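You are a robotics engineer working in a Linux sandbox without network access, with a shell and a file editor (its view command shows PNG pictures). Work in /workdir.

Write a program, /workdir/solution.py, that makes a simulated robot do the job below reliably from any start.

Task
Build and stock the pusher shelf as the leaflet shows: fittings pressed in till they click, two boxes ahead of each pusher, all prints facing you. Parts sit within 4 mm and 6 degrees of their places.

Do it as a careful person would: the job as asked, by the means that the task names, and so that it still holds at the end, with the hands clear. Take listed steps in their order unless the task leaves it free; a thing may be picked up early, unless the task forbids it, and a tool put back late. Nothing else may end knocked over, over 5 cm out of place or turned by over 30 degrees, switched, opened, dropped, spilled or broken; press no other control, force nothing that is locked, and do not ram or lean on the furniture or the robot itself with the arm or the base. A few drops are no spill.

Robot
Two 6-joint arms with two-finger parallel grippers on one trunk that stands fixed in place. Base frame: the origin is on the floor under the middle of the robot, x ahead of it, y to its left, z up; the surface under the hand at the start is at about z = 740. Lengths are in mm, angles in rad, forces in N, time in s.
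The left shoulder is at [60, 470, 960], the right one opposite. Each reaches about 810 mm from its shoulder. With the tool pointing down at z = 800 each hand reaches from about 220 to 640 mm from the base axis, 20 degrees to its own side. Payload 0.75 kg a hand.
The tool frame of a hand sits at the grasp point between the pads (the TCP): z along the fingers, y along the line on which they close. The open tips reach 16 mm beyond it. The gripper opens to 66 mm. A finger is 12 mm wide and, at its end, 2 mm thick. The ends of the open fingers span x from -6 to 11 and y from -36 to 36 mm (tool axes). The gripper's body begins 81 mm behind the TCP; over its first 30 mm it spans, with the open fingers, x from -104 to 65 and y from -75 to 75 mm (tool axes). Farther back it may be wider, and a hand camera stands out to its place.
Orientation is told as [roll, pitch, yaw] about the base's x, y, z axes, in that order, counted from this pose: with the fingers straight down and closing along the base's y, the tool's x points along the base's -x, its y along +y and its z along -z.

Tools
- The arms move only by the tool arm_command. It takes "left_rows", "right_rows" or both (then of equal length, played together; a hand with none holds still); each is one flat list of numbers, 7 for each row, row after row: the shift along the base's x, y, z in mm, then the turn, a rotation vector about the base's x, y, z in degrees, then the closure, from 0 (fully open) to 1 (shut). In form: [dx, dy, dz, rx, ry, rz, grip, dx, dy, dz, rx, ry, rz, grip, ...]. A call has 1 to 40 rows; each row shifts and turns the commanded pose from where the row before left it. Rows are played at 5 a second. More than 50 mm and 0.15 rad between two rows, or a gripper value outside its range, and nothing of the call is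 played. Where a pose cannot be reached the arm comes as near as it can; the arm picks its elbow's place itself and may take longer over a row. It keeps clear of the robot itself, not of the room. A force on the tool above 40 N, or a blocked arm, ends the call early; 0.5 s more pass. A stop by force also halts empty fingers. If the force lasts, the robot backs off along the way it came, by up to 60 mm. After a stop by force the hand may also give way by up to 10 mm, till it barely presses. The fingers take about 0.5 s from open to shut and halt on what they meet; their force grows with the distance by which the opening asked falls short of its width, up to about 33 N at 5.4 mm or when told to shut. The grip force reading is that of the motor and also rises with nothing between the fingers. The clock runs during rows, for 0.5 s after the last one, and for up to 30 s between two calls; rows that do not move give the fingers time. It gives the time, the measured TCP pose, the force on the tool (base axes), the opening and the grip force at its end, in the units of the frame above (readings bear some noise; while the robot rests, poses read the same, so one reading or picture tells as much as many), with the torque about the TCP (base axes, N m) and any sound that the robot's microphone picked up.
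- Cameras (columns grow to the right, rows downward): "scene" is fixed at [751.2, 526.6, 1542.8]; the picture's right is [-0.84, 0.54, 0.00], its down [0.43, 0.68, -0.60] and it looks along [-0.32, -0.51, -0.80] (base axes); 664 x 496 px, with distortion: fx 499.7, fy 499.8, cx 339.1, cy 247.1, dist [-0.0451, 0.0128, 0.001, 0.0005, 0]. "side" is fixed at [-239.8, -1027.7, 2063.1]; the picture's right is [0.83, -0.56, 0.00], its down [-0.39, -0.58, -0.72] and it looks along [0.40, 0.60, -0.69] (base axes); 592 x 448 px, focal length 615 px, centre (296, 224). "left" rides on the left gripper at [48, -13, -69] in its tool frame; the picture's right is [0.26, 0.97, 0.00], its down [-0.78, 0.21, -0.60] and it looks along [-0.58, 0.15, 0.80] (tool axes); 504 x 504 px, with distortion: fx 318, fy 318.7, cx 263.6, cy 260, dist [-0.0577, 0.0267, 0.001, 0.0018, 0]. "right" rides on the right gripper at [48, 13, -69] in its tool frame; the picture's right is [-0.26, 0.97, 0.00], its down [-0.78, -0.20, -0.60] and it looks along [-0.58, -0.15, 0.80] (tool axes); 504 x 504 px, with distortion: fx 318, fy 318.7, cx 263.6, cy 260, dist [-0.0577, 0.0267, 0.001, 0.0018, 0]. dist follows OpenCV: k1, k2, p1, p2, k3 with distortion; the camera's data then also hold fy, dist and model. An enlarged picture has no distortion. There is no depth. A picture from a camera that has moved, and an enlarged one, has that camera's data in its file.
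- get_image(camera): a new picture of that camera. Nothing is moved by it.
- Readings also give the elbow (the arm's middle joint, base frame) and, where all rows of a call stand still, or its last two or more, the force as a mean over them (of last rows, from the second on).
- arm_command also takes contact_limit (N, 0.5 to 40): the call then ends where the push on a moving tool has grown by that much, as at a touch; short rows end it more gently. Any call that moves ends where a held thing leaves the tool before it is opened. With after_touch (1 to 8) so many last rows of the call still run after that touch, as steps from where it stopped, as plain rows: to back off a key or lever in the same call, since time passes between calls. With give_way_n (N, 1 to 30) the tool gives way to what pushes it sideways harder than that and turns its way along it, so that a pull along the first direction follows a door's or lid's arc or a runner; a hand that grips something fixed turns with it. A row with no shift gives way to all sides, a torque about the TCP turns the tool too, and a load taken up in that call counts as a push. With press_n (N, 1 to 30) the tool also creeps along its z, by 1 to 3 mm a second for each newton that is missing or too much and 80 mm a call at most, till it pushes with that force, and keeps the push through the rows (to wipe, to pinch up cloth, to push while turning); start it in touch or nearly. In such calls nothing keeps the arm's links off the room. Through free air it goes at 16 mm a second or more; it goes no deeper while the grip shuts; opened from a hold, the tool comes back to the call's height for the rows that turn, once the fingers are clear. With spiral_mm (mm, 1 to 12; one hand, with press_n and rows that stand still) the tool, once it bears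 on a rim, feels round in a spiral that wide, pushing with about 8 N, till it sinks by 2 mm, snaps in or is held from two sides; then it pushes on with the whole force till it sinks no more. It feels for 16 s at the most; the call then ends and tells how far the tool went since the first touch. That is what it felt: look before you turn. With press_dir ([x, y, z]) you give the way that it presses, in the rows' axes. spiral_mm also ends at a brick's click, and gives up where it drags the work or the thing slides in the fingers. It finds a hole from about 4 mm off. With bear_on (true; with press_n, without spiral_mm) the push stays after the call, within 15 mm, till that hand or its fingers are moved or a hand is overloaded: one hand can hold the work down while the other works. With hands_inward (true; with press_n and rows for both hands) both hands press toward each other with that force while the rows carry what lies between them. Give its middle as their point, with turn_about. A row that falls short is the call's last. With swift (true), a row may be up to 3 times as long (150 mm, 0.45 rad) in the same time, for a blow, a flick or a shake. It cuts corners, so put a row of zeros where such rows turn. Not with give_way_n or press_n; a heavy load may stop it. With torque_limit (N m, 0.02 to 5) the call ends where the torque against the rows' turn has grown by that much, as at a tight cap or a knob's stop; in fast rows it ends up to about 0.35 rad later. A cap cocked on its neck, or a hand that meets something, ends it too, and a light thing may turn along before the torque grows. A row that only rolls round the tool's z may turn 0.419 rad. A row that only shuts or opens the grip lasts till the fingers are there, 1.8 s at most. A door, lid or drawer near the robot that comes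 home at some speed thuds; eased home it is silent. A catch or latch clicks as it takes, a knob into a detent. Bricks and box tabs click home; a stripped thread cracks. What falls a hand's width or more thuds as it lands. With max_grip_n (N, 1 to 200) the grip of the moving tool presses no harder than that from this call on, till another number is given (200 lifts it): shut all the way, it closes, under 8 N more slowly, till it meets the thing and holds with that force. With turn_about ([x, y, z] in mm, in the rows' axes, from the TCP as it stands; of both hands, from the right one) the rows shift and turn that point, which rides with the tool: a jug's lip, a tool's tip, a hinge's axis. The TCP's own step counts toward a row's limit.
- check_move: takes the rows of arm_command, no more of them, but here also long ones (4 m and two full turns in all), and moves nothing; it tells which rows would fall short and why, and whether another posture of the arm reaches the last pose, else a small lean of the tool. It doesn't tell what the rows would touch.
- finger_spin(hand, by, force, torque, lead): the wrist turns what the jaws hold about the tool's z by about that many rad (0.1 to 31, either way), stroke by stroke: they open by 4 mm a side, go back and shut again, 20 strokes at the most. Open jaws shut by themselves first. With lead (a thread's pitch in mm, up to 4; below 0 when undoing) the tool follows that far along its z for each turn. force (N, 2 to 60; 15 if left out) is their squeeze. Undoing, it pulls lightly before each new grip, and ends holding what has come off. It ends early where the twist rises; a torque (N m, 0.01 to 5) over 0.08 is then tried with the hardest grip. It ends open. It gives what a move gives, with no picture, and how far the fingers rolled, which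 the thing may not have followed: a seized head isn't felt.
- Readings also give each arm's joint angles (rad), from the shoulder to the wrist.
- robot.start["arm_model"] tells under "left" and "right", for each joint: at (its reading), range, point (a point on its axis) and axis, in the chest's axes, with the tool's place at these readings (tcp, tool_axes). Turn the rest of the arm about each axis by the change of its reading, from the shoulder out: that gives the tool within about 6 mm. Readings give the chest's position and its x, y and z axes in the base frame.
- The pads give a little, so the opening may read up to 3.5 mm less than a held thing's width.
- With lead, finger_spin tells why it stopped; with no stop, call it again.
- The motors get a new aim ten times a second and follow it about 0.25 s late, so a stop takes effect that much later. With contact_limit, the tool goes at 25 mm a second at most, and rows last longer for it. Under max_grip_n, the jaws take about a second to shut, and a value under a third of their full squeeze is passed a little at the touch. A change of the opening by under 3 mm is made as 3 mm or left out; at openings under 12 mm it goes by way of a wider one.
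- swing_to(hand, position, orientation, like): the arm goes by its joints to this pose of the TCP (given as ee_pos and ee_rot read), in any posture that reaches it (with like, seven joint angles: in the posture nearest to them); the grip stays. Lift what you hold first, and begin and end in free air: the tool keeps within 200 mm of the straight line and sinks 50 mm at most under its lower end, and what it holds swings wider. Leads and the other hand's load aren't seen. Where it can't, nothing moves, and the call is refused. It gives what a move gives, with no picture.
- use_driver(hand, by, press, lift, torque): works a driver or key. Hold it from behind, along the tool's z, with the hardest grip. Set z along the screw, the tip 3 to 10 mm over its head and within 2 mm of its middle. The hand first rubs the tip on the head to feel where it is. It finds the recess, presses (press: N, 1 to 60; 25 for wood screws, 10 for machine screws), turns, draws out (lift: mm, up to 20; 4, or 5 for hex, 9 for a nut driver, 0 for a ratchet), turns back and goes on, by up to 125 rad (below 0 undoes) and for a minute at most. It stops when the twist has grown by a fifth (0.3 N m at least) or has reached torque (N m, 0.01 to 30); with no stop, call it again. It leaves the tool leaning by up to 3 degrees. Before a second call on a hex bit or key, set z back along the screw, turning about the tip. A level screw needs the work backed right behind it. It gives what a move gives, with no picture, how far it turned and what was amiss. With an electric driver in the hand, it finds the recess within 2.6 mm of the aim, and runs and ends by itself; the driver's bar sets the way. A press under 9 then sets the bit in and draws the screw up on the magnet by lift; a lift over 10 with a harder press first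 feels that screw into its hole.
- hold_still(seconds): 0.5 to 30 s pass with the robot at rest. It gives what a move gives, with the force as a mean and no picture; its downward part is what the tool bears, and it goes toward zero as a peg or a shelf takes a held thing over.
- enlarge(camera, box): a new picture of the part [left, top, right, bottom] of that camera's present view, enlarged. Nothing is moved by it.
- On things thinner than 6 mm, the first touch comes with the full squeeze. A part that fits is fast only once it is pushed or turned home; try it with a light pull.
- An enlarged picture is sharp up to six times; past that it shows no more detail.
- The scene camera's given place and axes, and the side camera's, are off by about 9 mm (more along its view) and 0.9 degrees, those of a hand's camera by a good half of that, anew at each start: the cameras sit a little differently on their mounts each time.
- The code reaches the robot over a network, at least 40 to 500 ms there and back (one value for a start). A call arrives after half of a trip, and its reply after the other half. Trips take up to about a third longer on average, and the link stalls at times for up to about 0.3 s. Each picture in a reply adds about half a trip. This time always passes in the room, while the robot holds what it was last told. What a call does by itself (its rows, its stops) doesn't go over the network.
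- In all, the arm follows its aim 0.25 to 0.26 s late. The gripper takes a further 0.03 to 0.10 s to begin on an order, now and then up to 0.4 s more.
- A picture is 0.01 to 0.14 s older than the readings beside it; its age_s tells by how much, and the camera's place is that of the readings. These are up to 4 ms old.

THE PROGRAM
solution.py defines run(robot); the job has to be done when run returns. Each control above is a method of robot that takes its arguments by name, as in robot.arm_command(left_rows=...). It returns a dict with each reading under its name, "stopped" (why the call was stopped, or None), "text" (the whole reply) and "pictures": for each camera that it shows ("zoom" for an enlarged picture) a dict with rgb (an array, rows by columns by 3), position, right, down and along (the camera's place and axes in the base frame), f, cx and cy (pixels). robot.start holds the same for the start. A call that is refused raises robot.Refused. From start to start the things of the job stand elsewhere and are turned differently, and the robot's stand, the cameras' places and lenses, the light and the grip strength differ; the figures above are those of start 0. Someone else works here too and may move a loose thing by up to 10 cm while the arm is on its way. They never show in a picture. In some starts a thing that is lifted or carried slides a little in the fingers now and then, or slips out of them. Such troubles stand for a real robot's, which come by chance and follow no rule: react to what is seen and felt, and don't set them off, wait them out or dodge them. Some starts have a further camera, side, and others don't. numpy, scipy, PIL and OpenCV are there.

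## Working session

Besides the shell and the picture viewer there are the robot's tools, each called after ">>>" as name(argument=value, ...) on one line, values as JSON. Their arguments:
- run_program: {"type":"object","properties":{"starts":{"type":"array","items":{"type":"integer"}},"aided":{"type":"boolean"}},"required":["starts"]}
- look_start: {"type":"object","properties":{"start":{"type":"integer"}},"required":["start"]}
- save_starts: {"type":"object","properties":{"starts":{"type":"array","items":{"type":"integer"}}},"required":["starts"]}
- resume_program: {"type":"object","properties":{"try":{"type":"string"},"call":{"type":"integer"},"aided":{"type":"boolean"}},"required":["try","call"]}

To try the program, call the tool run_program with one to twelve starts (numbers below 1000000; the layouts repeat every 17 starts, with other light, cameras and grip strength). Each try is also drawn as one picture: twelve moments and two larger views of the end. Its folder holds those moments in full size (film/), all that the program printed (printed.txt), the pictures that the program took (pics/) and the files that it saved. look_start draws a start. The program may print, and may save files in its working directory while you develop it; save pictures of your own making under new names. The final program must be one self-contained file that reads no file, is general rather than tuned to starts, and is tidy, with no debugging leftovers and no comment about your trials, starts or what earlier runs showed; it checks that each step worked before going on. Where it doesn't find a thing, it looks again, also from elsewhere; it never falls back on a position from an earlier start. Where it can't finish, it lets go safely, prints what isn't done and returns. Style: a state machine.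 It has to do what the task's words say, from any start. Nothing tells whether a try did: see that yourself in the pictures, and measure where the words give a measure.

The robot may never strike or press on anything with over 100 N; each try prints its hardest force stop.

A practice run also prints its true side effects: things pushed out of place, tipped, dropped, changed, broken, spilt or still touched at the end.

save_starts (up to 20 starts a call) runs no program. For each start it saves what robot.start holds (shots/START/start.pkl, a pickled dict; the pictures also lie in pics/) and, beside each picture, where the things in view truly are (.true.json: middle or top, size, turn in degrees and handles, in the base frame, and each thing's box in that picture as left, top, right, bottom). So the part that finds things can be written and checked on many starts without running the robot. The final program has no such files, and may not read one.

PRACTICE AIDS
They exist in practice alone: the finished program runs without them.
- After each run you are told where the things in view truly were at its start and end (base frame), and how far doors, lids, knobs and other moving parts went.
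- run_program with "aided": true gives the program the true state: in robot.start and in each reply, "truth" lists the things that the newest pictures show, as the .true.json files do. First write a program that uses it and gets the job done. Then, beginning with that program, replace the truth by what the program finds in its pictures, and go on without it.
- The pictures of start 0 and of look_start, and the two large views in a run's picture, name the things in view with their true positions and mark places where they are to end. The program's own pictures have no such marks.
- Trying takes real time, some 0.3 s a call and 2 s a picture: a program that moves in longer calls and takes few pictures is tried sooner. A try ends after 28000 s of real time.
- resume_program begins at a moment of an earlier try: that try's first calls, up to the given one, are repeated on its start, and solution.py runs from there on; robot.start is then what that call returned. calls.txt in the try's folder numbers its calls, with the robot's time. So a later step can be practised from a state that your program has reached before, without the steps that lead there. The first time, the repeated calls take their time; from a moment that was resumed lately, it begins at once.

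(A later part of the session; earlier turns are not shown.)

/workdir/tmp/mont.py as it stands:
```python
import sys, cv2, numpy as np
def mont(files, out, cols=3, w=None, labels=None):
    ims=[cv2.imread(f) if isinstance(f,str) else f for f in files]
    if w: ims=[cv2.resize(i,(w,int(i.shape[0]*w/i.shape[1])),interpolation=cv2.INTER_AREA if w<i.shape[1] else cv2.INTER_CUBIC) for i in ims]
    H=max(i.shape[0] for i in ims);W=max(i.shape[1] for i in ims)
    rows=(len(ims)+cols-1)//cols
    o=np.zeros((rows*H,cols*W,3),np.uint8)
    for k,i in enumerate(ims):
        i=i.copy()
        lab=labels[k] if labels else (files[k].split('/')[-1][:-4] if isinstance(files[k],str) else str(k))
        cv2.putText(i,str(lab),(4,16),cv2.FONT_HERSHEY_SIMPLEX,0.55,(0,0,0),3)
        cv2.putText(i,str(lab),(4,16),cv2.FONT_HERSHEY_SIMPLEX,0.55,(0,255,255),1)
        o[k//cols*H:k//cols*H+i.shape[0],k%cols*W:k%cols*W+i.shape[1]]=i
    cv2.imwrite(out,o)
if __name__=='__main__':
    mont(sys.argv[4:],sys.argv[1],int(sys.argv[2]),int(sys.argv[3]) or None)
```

```bash
cd /workdir && wc -l src/*.py && awk 'length($0)>120{print FILENAME":"FNR": "$0}' src/*.py; cat dev/ed.py; cat build.py
```

```text
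   163 src/a_geometry.py
   329 src/b_shapes.py
   566 src/c_vision.py
   247 src/d_arm.py
   499 src/e_plan.py
   224 src/f_eyes.py
   600 src/g_job.py
  2628 total
src/e_plan.py:93:         return join([thing.hull for thing in self.things if thing not in (*left_out, *self.holders)]) + beyond + ROBOT_PLATE
src/e_plan.py:116:         scores[fit_ones] = np.where(clear, 4 * np.sqrt(abs(gap)) + 20 * np.minimum(room[fit_ones], 0.3) - 7 * lean, UNFIT)
src/e_plan.py:147:         """Joint angles from which the hand's camera sees the target about as asked: these points, and a face not edge on."""
src/e_plan.py:148:         tried = np.array(list(itertools.product((0, -15, 15, -30, 30, -50, 50), (0, -10, 10, -20, 20), (0, -50, 50, 110), (0, -35, 35))))
src/e_plan.py:151:                    @ turn(X, rolls * DEG) @ turn(Y, -18 * DEG) @ make_pose([[0, 0, 1], [1, 0, 0], [0, 1, 0]], (0, 0, 0)))
src/e_plan.py:153:         costs = norm(tried * [1, 1.3, 0.25, 0.6]) + 400 * np.maximum(0.35 - abs(unit(cameras[:, :3, 3] - target) @ face), 0)
src/e_plan.py:211:         """For each family of grips, how well each one brings the thing to its seat; at the strip's there is least room."""
src/e_plan.py:244:         yaws = self.random.integers(0, 4, len(places)) * np.pi / 2 + self.random.choice([0, 0, 0, -0.3, 0.3, 0.75], len(places))
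src/e_plan.py:250:         costs = (np.maximum(reaches, 540).sum(0) + 0.1 * norm(places - thing.pose[:2, 3]) + 1.5 * brink)[inside] - 3 * gaps
src/e_plan.py:261:             for pose in self.spots(thing, thing.pose[Z, :3], self.obstacles(thing) + keep_out, (side, BUILDER if seats else side))[:400]:
src/e_plan.py:264:                     score = min(score, max(self.best_grip(thing, seat, self.pick_scores(BUILDER, thing, pose, seat))[0] for seat in seats))
src/e_plan.py:308:         joints = {side: solve_joints(side, (poses @ grip.pose)[:, None] @ shift(z=np.array([0, -70]))) for side, grip in grips.items()}
src/e_plan.py:321:             if -0.5 < give.pose[:3, Z] @ take.pose[:3, Z] < 0.62 and norm(apply(give.pose, TIP) - apply(take.pose, TIP)) > 25:
src/e_plan.py:339:         plans = [Plan(score, thing, step, [Leg(HELPER, give, pose), Leg(BUILDER, take, target)]) for score, give, take, pose
src/e_plan.py:347:                           for other, give, _, first in self.handovers(thing, BUILDER, self.good_grips(thing, picks[BUILDER], 40), [(12, middle)])]
src/e_plan.py:380:         """How far the builder has to reach for the far side of the deck; a lean of the tool helps only straight ahead."""
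src/e_plan.py:397:         efforts = np.array([600 if self.best_pick(thing, thing.pose) < UNFIT / 2 else 50 if thing.kind == "track" else 110 for thing in loose])
src/e_plan.py:409:             return on_table(*np.concatenate([marks[:1]] + [np.linspace(a, b, int(norm((b - a) * [1, 1, 145]) / 12) + 2)[1:]
src/e_plan.py:415:         options = [(pivot, end) for pivot in pivots for end in sorted(ends, key=lambda end: length(pivot, end))[:60 // len(pivots) + 2]]
src/e_plan.py:449:             scores = 0.5 * self.rate(side, np.concatenate([shift(z=40) @ ways[:, :1], ways], 1), family.opening, obstacles)
src/e_plan.py:450:             scores += 14 * counts / len(poses) + family.merit[usable] - askew / 8 + UNFIT * (counts < min(4, len(poses)))
src/e_plan.py:463:             if bar is not thing and bar.moves < 2 and not bar.base and (bar.kind in BOX_LOOKS or bar.hull.gap(thing.hull, 60) < 60):
src/e_plan.py:475:         """Takes the topmost part that lies on others or stands in the way in: to its seat if it is due, or else aside."""
src/e_plan.py:477:         untidy = [thing for thing in self.loose if thing.is_propped or not thing.base and thing.hull.gap(gangways, 11) < 10]
src/f_eyes.py:21: TABLE_VIEWS = ((370, 60, -25, 78, 370, 0), (560, 60, -35, 62, 400, 0), (330, 330, 0, 80, 400, 0), (600, 340, 0, 68, 410, 0),
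src/f_eyes.py:57:                            else shift(*thing.shape.hull.at(start).corners().mean((0, 1))) for thing, start in zip(things, starts)])
src/f_eyes.py:97:         near = [thing for thing in self.world.things if thing.kind != "leaflet" and not (thing.base and thing.kind in BOX_LOOKS)
src/f_eyes.py:98:                 and thing not in self.world.holders and thing.hull.gap(hulls, 80) < 80 and any(view.shows(thing.hull.corners()).any() for view in views)]
src/f_eyes.py:99:         return {thing: FIXED if thing.base and thing not in things else self.freedom(thing) for thing in (*things, *near)}
src/f_eyes.py:103:         return {thing: 1.5 * self.freedom(thing), **{rider: FIXED for rider in self.world.things if rider.base is thing}}
src/f_eyes.py:120:         guesses = [guess for guess in pose @ shift(*thing.shape.slides.T) if freedoms[thing][Z] or abs(guess - pose)[Z, 3] < 2]
src/f_eyes.py:155:                    candidates(chart, kind, SHAPES[kind].rests[:2 if kind == "divider" else None if toppled else 1], 2 * count + 2)]
src/f_eyes.py:156:         strays = [thing for kind in wanted if propped for thing in Swarm(views, kind, world.things, world.random).search(region.mean(0), 14)]
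src/f_eyes.py:159:             least = LEAST_MERIT.get(thing.kind, 0.5) * 0.9 * 0.85 ** self.misses[thing.kind] if thing in strays else LEAST_MERIT.get(thing.kind, 0)
src/f_eyes.py:162:                 world.things.append(thing if thing.kind in BOX_LOOKS or thing in strays else polished(chart.views, thing))
src/f_eyes.py:173:             if len(shown) > 1 and self.measure(shown, self.landmarks(shown, thing), NEAR)[thing] * (0.5 + likeness(shown, thing)) < SURE:
src/f_eyes.py:180:         found = [rival.pose for merit, rival in candidates(chart, "slab" if base is world.deck else "stand", [np.eye(4)], 3) if merit > FOUND]
src/f_eyes.py:199:             return sum((view.shows(card) & hues(view.image)["yellow"][tuple(view.project(card).astype(int).clip(0, 500).T[::-1])]).sum()
src/f_eyes.py:212:         guesses = [(share(settle(best_views(views, board, 5), board, reaches=(20, 12, 7, 4, 3))), board) for board in boards]
src/g_job.py:38:                 state = self.recover if self.troubles < self.TROUBLES + 4 else self.report if state == self.give_up else self.give_up
src/g_job.py:91:         return np.array(viewpoints) + self.world.random.normal(0, (25, 25, 15, 5, 15, 10), np.shape(viewpoints)) * (self.troubles > 0)
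src/g_job.py:94:         self.unread += [box for box in things if box.kind in BOX_LOOKS and read_prints(views, box, self.world.things) < 0.5]
src/g_job.py:106:             arm.follow([solve_joints(arm.side, shift(560, 220 * SIGN[arm.side], 1050) @ turn(Y, -45 * DEG) @ TOOL_DOWN)])
src/g_job.py:152:             views = self.tour(self.varied(CLOSE_VIEWS), self.focus, sorted(SIGN, key=lambda side: norm(SHOULDER[side][:2] - self.focus))[:1])
src/g_job.py:174:             joints = self.world.viewpoint(arm, box.middle, np.arctan2(normal[Y], normal[X]) / DEG + 180, 55, 260, points=points)
src/g_job.py:274:             if arm.width < grip.width - 4 or abs(lead) > 28 * DEG or norm(tips - gripped) > 20 or TABLE + tips[Z] > floor + 4.5:
src/g_job.py:278:                 arm.go_straight(pose @ shift(*tips[:2], floor + 1.5) @ turn(Z, lead) @ shift(*-gripped - (0, 0, TABLE)) @ grip.pose, 10.0)
src/g_job.py:345:         """Puts an arm's camera where it sees, past the other arm, the foot of a thing that is about to take these poses."""
src/g_job.py:409:         thing, step, target, arm, deck = self.plan.thing, self.plan.step, self.plan.legs[0].target, self.builder, self.world.deck
src/g_job.py:429:             if (heights.mean() if thing.kind == "track" else heights.max()) < ENTERED[thing.kind] and norm((seen - target)[:2, 3]) < 4.5:
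src/g_job.py:447:         """Pushes the pusher back with the box, and lowers the box behind the fence; if it lands on a divider, tries beside."""
src/g_job.py:564:             if step and len(self.plan.legs) == 1 and norm((world.on_deck(thing) - step.seat)[:3, 3]) < 40 and self.retries < 5:
src/g_job.py:584:             arm.send([(0, 0, -10, 0, 0, 0)] * int((thing.hull.corners()[..., Z].min() - TABLE) / 10 + 2), contact_limit=6)
src/g_job.py:595:         print("Not done: " + ", ".join(step.name for step in self.todo) if self.todo else "The shelf is built and stocked.")
def sub(f,a,b,end=None):
    import glob
    f=glob.glob('/workdir/src/'+f+'*')[0] if len(f)==1 else f
    s=open(f).read()
    if end: i=s.index(a);a=s[i:s.index(end,i+1)]
    assert s.count(a)==1,(f,a[:60],s.count(a));open(f,'w').write(s.replace(a,b))
#!/usr/bin/env python3
"""build.py final | dev [extra.py] | resume RUN CALL [extra.py]"""
import sys,glob,pickle,base64,zlib
src=''.join(open(f).read() for f in sorted(glob.glob('/workdir/src/*.py')));a=sys.argv[1:]
if a[0]!='final':
    src+=open('/workdir/dev/log.py').read()
    if a[0]=='resume':
        exec(open('/workdir/dev/lib.py').read());run=rundir(a[1]);n=int(a[2]);C=calls(run);n0=C[0][1].get('n',0)
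        S=[s for s in states(run) if s[0]==n];S=S[0] if len(a)<4 or a[3].endswith('.py') else [s for s in S if s[1]==a[3]][0]
        rd={}
        for c in C[:n-n0+1]: rd.update({k:v for k,v in c[2].items() if k!='pictures'})
        start=first_start(run);start={'pictures':{k:dict(p,rgb=np.zeros(p['rgb'].shape,np.uint8)) for k,p in start['pictures'].items()}}
        src+='\nimport zlib as _z\n_RESUME=_pickle.loads(_z.decompress(_b64.b64decode(%r)))\n'%base64.b64encode(zlib.compress(pickle.dumps((*S,start,rd))))
        print('resume',run,S[:2])
    if a[-1].endswith('.py'): src+='\n'+open(a[-1]).read()
open('/workdir/solution.py','w').write(src)
```

```bash
cd /workdir && cat dev/lib.py
```

```text
import sys,pickle,glob,json,os,time
sys.path.insert(0,'/workdir/tmp')
from mont import mont
for _f in sorted(glob.glob('/workdir/src/*.py')): exec(compile(open(_f).read(),_f,'exec'))
np.set_printoptions(suppress=True,precision=2,linewidth=170)
def rundir(run): return run if os.path.isdir(run) else sorted(glob.glob(f'/workdir/runs/*{run}')+glob.glob(f'/workdir/runs/{run}_*'))[-1]
def states(run):
    f=open(rundir(run)+'/states.pkl','rb');out=[]
    while True:
        try: out.append(pickle.load(f))
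        except Exception: return out
def start_no(run): return int(rundir(run).split('start')[-1].split('_')[0])
def first_start(run):
    for d in sorted(glob.glob(f'/workdir/runs/*_start{start_no(run)}'))[::-1]:
        if os.path.exists(d+'/calls.pkl'):
            n,kw,r=pickle.load(open(d+'/calls.pkl','rb'))
            if not kw.get('n'):
                for p in r['pictures'].values(): p['rgb']=cv2.imdecode(p['rgb'],1)
                return r
class Pic(dict):
    def __getitem__(s,k):
        v=dict.__getitem__(s,k)
        return cv2.imdecode(v,1) if k=='rgb' and v.ndim<3 else v
def calls(run):
    run=rundir(run)
    f=open(run+'/calls.pkl','rb');out=[]
    while True:
        try: n,kw,r=pickle.load(f)
        except Exception: return out
        if 'pictures' in r: r['pictures']={k:Pic(p) for k,p in r['pictures'].items()}
        out.append((n,kw,r))
def bgr(rgb,g=0.75): return (255*(rgb[:,:,::-1]/255.)**g).astype(np.uint8)
def truths(st):
    out={}
    for f in glob.glob(f'/workdir/shots/{st}/pics/*.true.json'):
        for t in json.load(open(f))['things']: out[t['name'],tuple(t['centre'])]=t
    return list(out.values())
class FakeRobot:
    def __init__(s,start): s.start=start
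def replay(run):
    """yields (index, name, kw, reply, link, arms) with the link's readings kept up to date"""
    C=calls(run);link=Link(FakeRobot(C[0][2]));arms={s:Arm(link,s) for s in SIGN}
    for i,(n,kw,r) in enumerate(C):
        link.readings.update(r);yield i,n,kw,r,link,arms
KIND={'deck':'deck','track':'track','divider':'divider','fence':'fence','strip':'strip','eye':'teal','neck':'purple','hand':'orange'}
def true_thing(t):
    kind=[v for k,v in KIND.items() if k in t['name']][0];c=t['centre'];R=turn(Z,t['yaw']*DEG)
    if kind=='divider' and t['tilt']>45: P=shift(*c)@R@turn(Y,98.4*DEG)@shift(z=-22)
    elif kind=='track': P=shift(c[0],c[1],t['foot_top_z'][0])@R
    else: P=shift(*c)@R@shift(z=-t['size'][2]/2)
    return Thing(kind,P)
def overlay(v,things,k=1,around=(),mask=False):
    im=cv2.resize(bgr(v.image),None,fx=k,fy=k,interpolation=cv2.INTER_CUBIC)
    if mask:
        m=cv2.resize(v.free,None,fx=k,fy=k,interpolation=cv2.INTER_NEAREST);cs,_=cv2.findContours(m,cv2.RETR_LIST,cv2.CHAIN_APPROX_SIMPLE);cv2.drawContours(im,cs,-1,(255,0,255),1)
    scene=join([t.parts for t in (*things,*around)])+TABLE_TOP+v.others
    for t in things:
        a,b,st=t.outline(v,scene)
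        for a,b,s in zip(v.project(apply(t.pose,a)),v.project(apply(t.pose,b)),norm(st)):
            a,b=(a+.5)*k-.5,(b+.5)*k-.5
            cv2.line(im,tuple(((a*.8+b*.2)*16).astype(int)),tuple(((b*.8+a*.2)*16).astype(int)),(0,255,0) if s>.4 else (0,0,255),1,cv2.LINE_AA,4)
    return im
def load_survey():
    O=pickle.load(open('/workdir/tmp/survey.pkl','rb'));R={}
    for st,(V,D) in O.items():
        L=[]
        for d in V:
            v=View.__new__(View);v.__dict__.update(d);v.image=v.image.astype(np.float32);L.append(v)
        R[st]=(L,D)
    return R
def centre(t): return t.hull.corners().mean((0,1))
def err(t,T):
    c=[u for u in T if u.kind==t.kind]
    if not c: return None
    u=min(c,key=lambda u:norm(centre(u)-centre(t)));d=difference(u.pose,t.pose);a=norm(d[3:])
    if t.kind in BOX_LOOKS or t.kind in('divider','fence'): a=min(a,norm(difference(u.pose@turn(Z,np.pi),t.pose)[3:]))
    return centre(t)-centre(u),a/DEG
def crop(v,t,around=(),k=3,size=300,plain=False):
    im=overlay(v,[] if plain else [t],k,around);p=v.project(t.hull.corners().reshape(-1,3));c=(p.min(0)+p.max(0))/2*k;r=(p.max(0)-p.min(0)).max()/2*k+16
    return cv2.resize(cv2.getRectSubPix(im,(int(2*r),int(2*r)),tuple(map(float,c))),(size,size),interpolation=cv2.INTER_AREA)
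def align(K,T):
    """moves the true things into the frame of the found ones"""
    A=[];B=[]
    for k in K:
        c=[u for u in T if u.kind==k.kind]
        if c:
            u=min(c,key=lambda u:norm(centre(u)-centre(k)))
            if norm(centre(u)-centre(k))<25: A.append(centre(u)[:2]);B.append(centre(k)[:2])
    A,B=np.array(A),np.array(B);a,b=A-A.mean(0),B-B.mean(0);th=np.arctan2((a[:,0]*b[:,1]-a[:,1]*b[:,0]).sum(),(a*b).sum())
    G=shift(*B.mean(0))@turn(Z,th)@shift(*-A.mean(0))
    for t in T: t.pose=G@t.pose
    return G
COL={'teal':(160,160,0),'purple':(200,0,130),'orange':(0,130,255),'deck':(0,0,0),'track':(100,100,100),'divider':(255,120,0),'fence':(0,160,0),'strip':(0,0,255),'stand':(0,160,220),'flag':(0,200,200),'leaflet':(180,180,180)}
def top(things,k=0.36,extra=()):
    im=np.full((int(700*k),int(1100*k),3),255,np.uint8);px=lambda P:np.c_[(550-P[:,1])*k,(880-P[:,0])*k].astype(np.int32)
    for h in SHOULDER: cv2.circle(im,tuple(map(int,px(SHOULDER[h][None])[0])),int(600*k),(220,220,220),1)
    for B,c in [(t.hull,COL[t.kind]) for t in things]+[(b,(0,0,255)) for b in extra]:
        for C in B.corners(): cv2.polylines(im,[cv2.convexHull(px(C))],True,c,1,cv2.LINE_AA)
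    for t in things:
        if t.kind=='deck': cv2.polylines(im,[px(apply(t.pose,[(-114,-85,0),(114,-85,0)]))],True,(0,0,0),2,cv2.LINE_AA)
    cv2.rectangle(im,(0,0),(im.shape[1]-1,im.shape[0]-1),(0,0,0))
    return im
exec(open('/workdir/dev/log.py').read().replace('def run(robot)','def dev_run(robot)'))
class Replayer:
    """plays the logged replies back, from a call number on"""
    Refused=ZeroDivisionError
    def __init__(s,run,n=None):
        s.C=calls(run);s.n0=s.C[0][1].get('n',0);s.n=s.n0 if n is None else n;s.start=first_start(run);s.t=0
    def readings(s):
        rd={}
        for c in s.C[:s.n-s.n0+1]: rd.update(c[2])
        return rd
    def __getattr__(s,name):
        def f(**kw):
            s.n+=1
            if s.n-s.n0>=len(s.C): raise StopIteration
            c=s.C[s.n-s.n0]
            if c[0]!=name: raise StopIteration(f'diverged at {s.n}: {name} vs {c[0]}')
            return c[2]
        return f
def job_at(run,n,name=None):
    """job as it was at the start of the last state begun at or before call n; returns job, state"""
    S=[s for s in states(run) if s[0]<=n and (name is None or s[1]==name)][-1];R=Replayer(run,S[0]);job=Job(R);job.link.readings.update(R.readings());_loads(job,S[2]);_LOG[1]=R
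    return job,getattr(job,S[1])
def load_sv(st):
    V,K=pickle.load(open(f'/workdir/tmp/sv{st}.pkl','rb'));L=[]
    for d in V:
        v=View.__new__(View);v.__dict__.update(d);v.image=v.image.astype(np.float32);v.others=NOTHING;L.append(v)
    return L,[Thing(*k) for k in K]

def upto(run,n,name=None,nth=1):
    """replays the state that holds call n up to the nth measure made at or after call n; returns job, views, freedoms, reaches"""
    job,st=job_at(run,n-1,name);inner=job.eyes.measure;box=[]
    def measure(views,fr,reaches,*a):
        if job.link.robot.n>=n:
            box.append((views,fr,reaches))
            if len(box)==nth: raise StopIteration
        return inner(views,fr,reaches,*a)
    job.eyes.measure=measure
    try: st()
    except StopIteration as e:
        if not box: print('stopped early',e,job.link.robot.n)
    del job.eyes.measure
    return (job,*box[-1])
def show(job,views,things=None,k=1,out='tmp/a.png'):
    things=things or [t for t in job.world.things if t.kind!='leaflet']
    cv2.imwrite('/workdir/'+out,np.hstack([overlay(v,things,k,[t for t in job.world.things if t not in things]) for v in views]))
def film(run,a,b,size=250,cols=5,out='tmp/a.png',step=1):
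    C=calls(run);n0=C[0][1].get('n',0);ims=[]
    for i in range(a,min(b+1,n0+len(C))):
        for k,p in C[i-n0][2].get('pictures',{}).items():
            im=cv2.resize(bgr(p['rgb']),(size,size),interpolation=cv2.INTER_AREA);cv2.putText(im,str(i),(3,14),0,.5,(0,0,255),1);ims.append(im)
    ims=ims[::step];ims+=[ims[0]*0]*(-len(ims)%cols);cv2.imwrite('/workdir/'+out,np.vstack([np.hstack(ims[i:i+cols]) for i in range(0,len(ims),cols)]))
def sights(run,n,name):
    """replays a state; gives (call, views, snapshot of things) after each confirm"""
    job,st=job_at(run,n,name);inner=job.eyes.confirm;out=[]
    def confirm(views,*things,**k):
        try: inner(views,*things,**k)
        finally: out.append((job.link.robot.n,[copy.copy(v) for v in views],[copy.copy(t) for t in job.world.things],[job.world.things.index(t) for t in things]))
    job.eyes.confirm=confirm
    try: st()
    except (Trouble,StopIteration) as e: print('ended',e)
    return out
def panel(S,out='tmp/a.png',size=504,plain=False):
    rows=[]
    for n,views,things,idx in S:
        t=things[idx[-1]];row=[]
        for v in views:
            for shown in ([[]] if plain else [])+[[t]]:
                im=cv2.resize(overlay(v,shown,1,[u for u in things if u is not t]),(size,size),interpolation=cv2.INTER_AREA);cv2.putText(im,str(n),(3,14),0,.5,(0,0,255),1);row.append(im)
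        rows.append(np.hstack(row))
    cv2.imwrite('/workdir/'+out,np.vstack(rows))
class _NoRobot:
    start={};Refused=ZeroDivisionError
def load_sight(d):
    R=_NoRobot();R.start=d['rd'];job=Job(R);_loads(job,d['job']);V=[]
    for x in d['views']:
        v=View.__new__(View);v.__dict__.update(x);v.image=cv2.imdecode(x['image'],1);o=job.arms[OTHER[v.side]];v.others=arm_blocks(o.side,o.joints,o.width);V.append(v)
    return job,V,[job.world.things[i] for i in d['things']]
def all_sights(*runs): return [d for f in sorted(glob.glob('/workdir/tmp/sights_*.pkl')) if not runs or any(r in f for r in runs) for d in pickle.load(open(f,'rb'))]
def views_between(job,C,a,b):
    """the plain hand views among the calls a..b, with the job's usual offsets"""
    V=[]
    for arm in job.arms.values(): arm.offsets=arm.usual_offsets
    for i in range(a,min(b+1,len(C))):
        n,kw,r=C[i];job.link.readings.update({k:v for k,v in r.items() if k not in('pictures','truth')})
        if n=='get_image':
            arm=job.arms[kw['camera']];V.append(View(r['pictures'][arm.side],arm))
    return V
def load_drop(d):
    job,V,_=load_sight(dict(d,things=[]));return job,V
def all_drops(): return pickle.load(open('/workdir/tmp/drops.pkl','rb'))
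```

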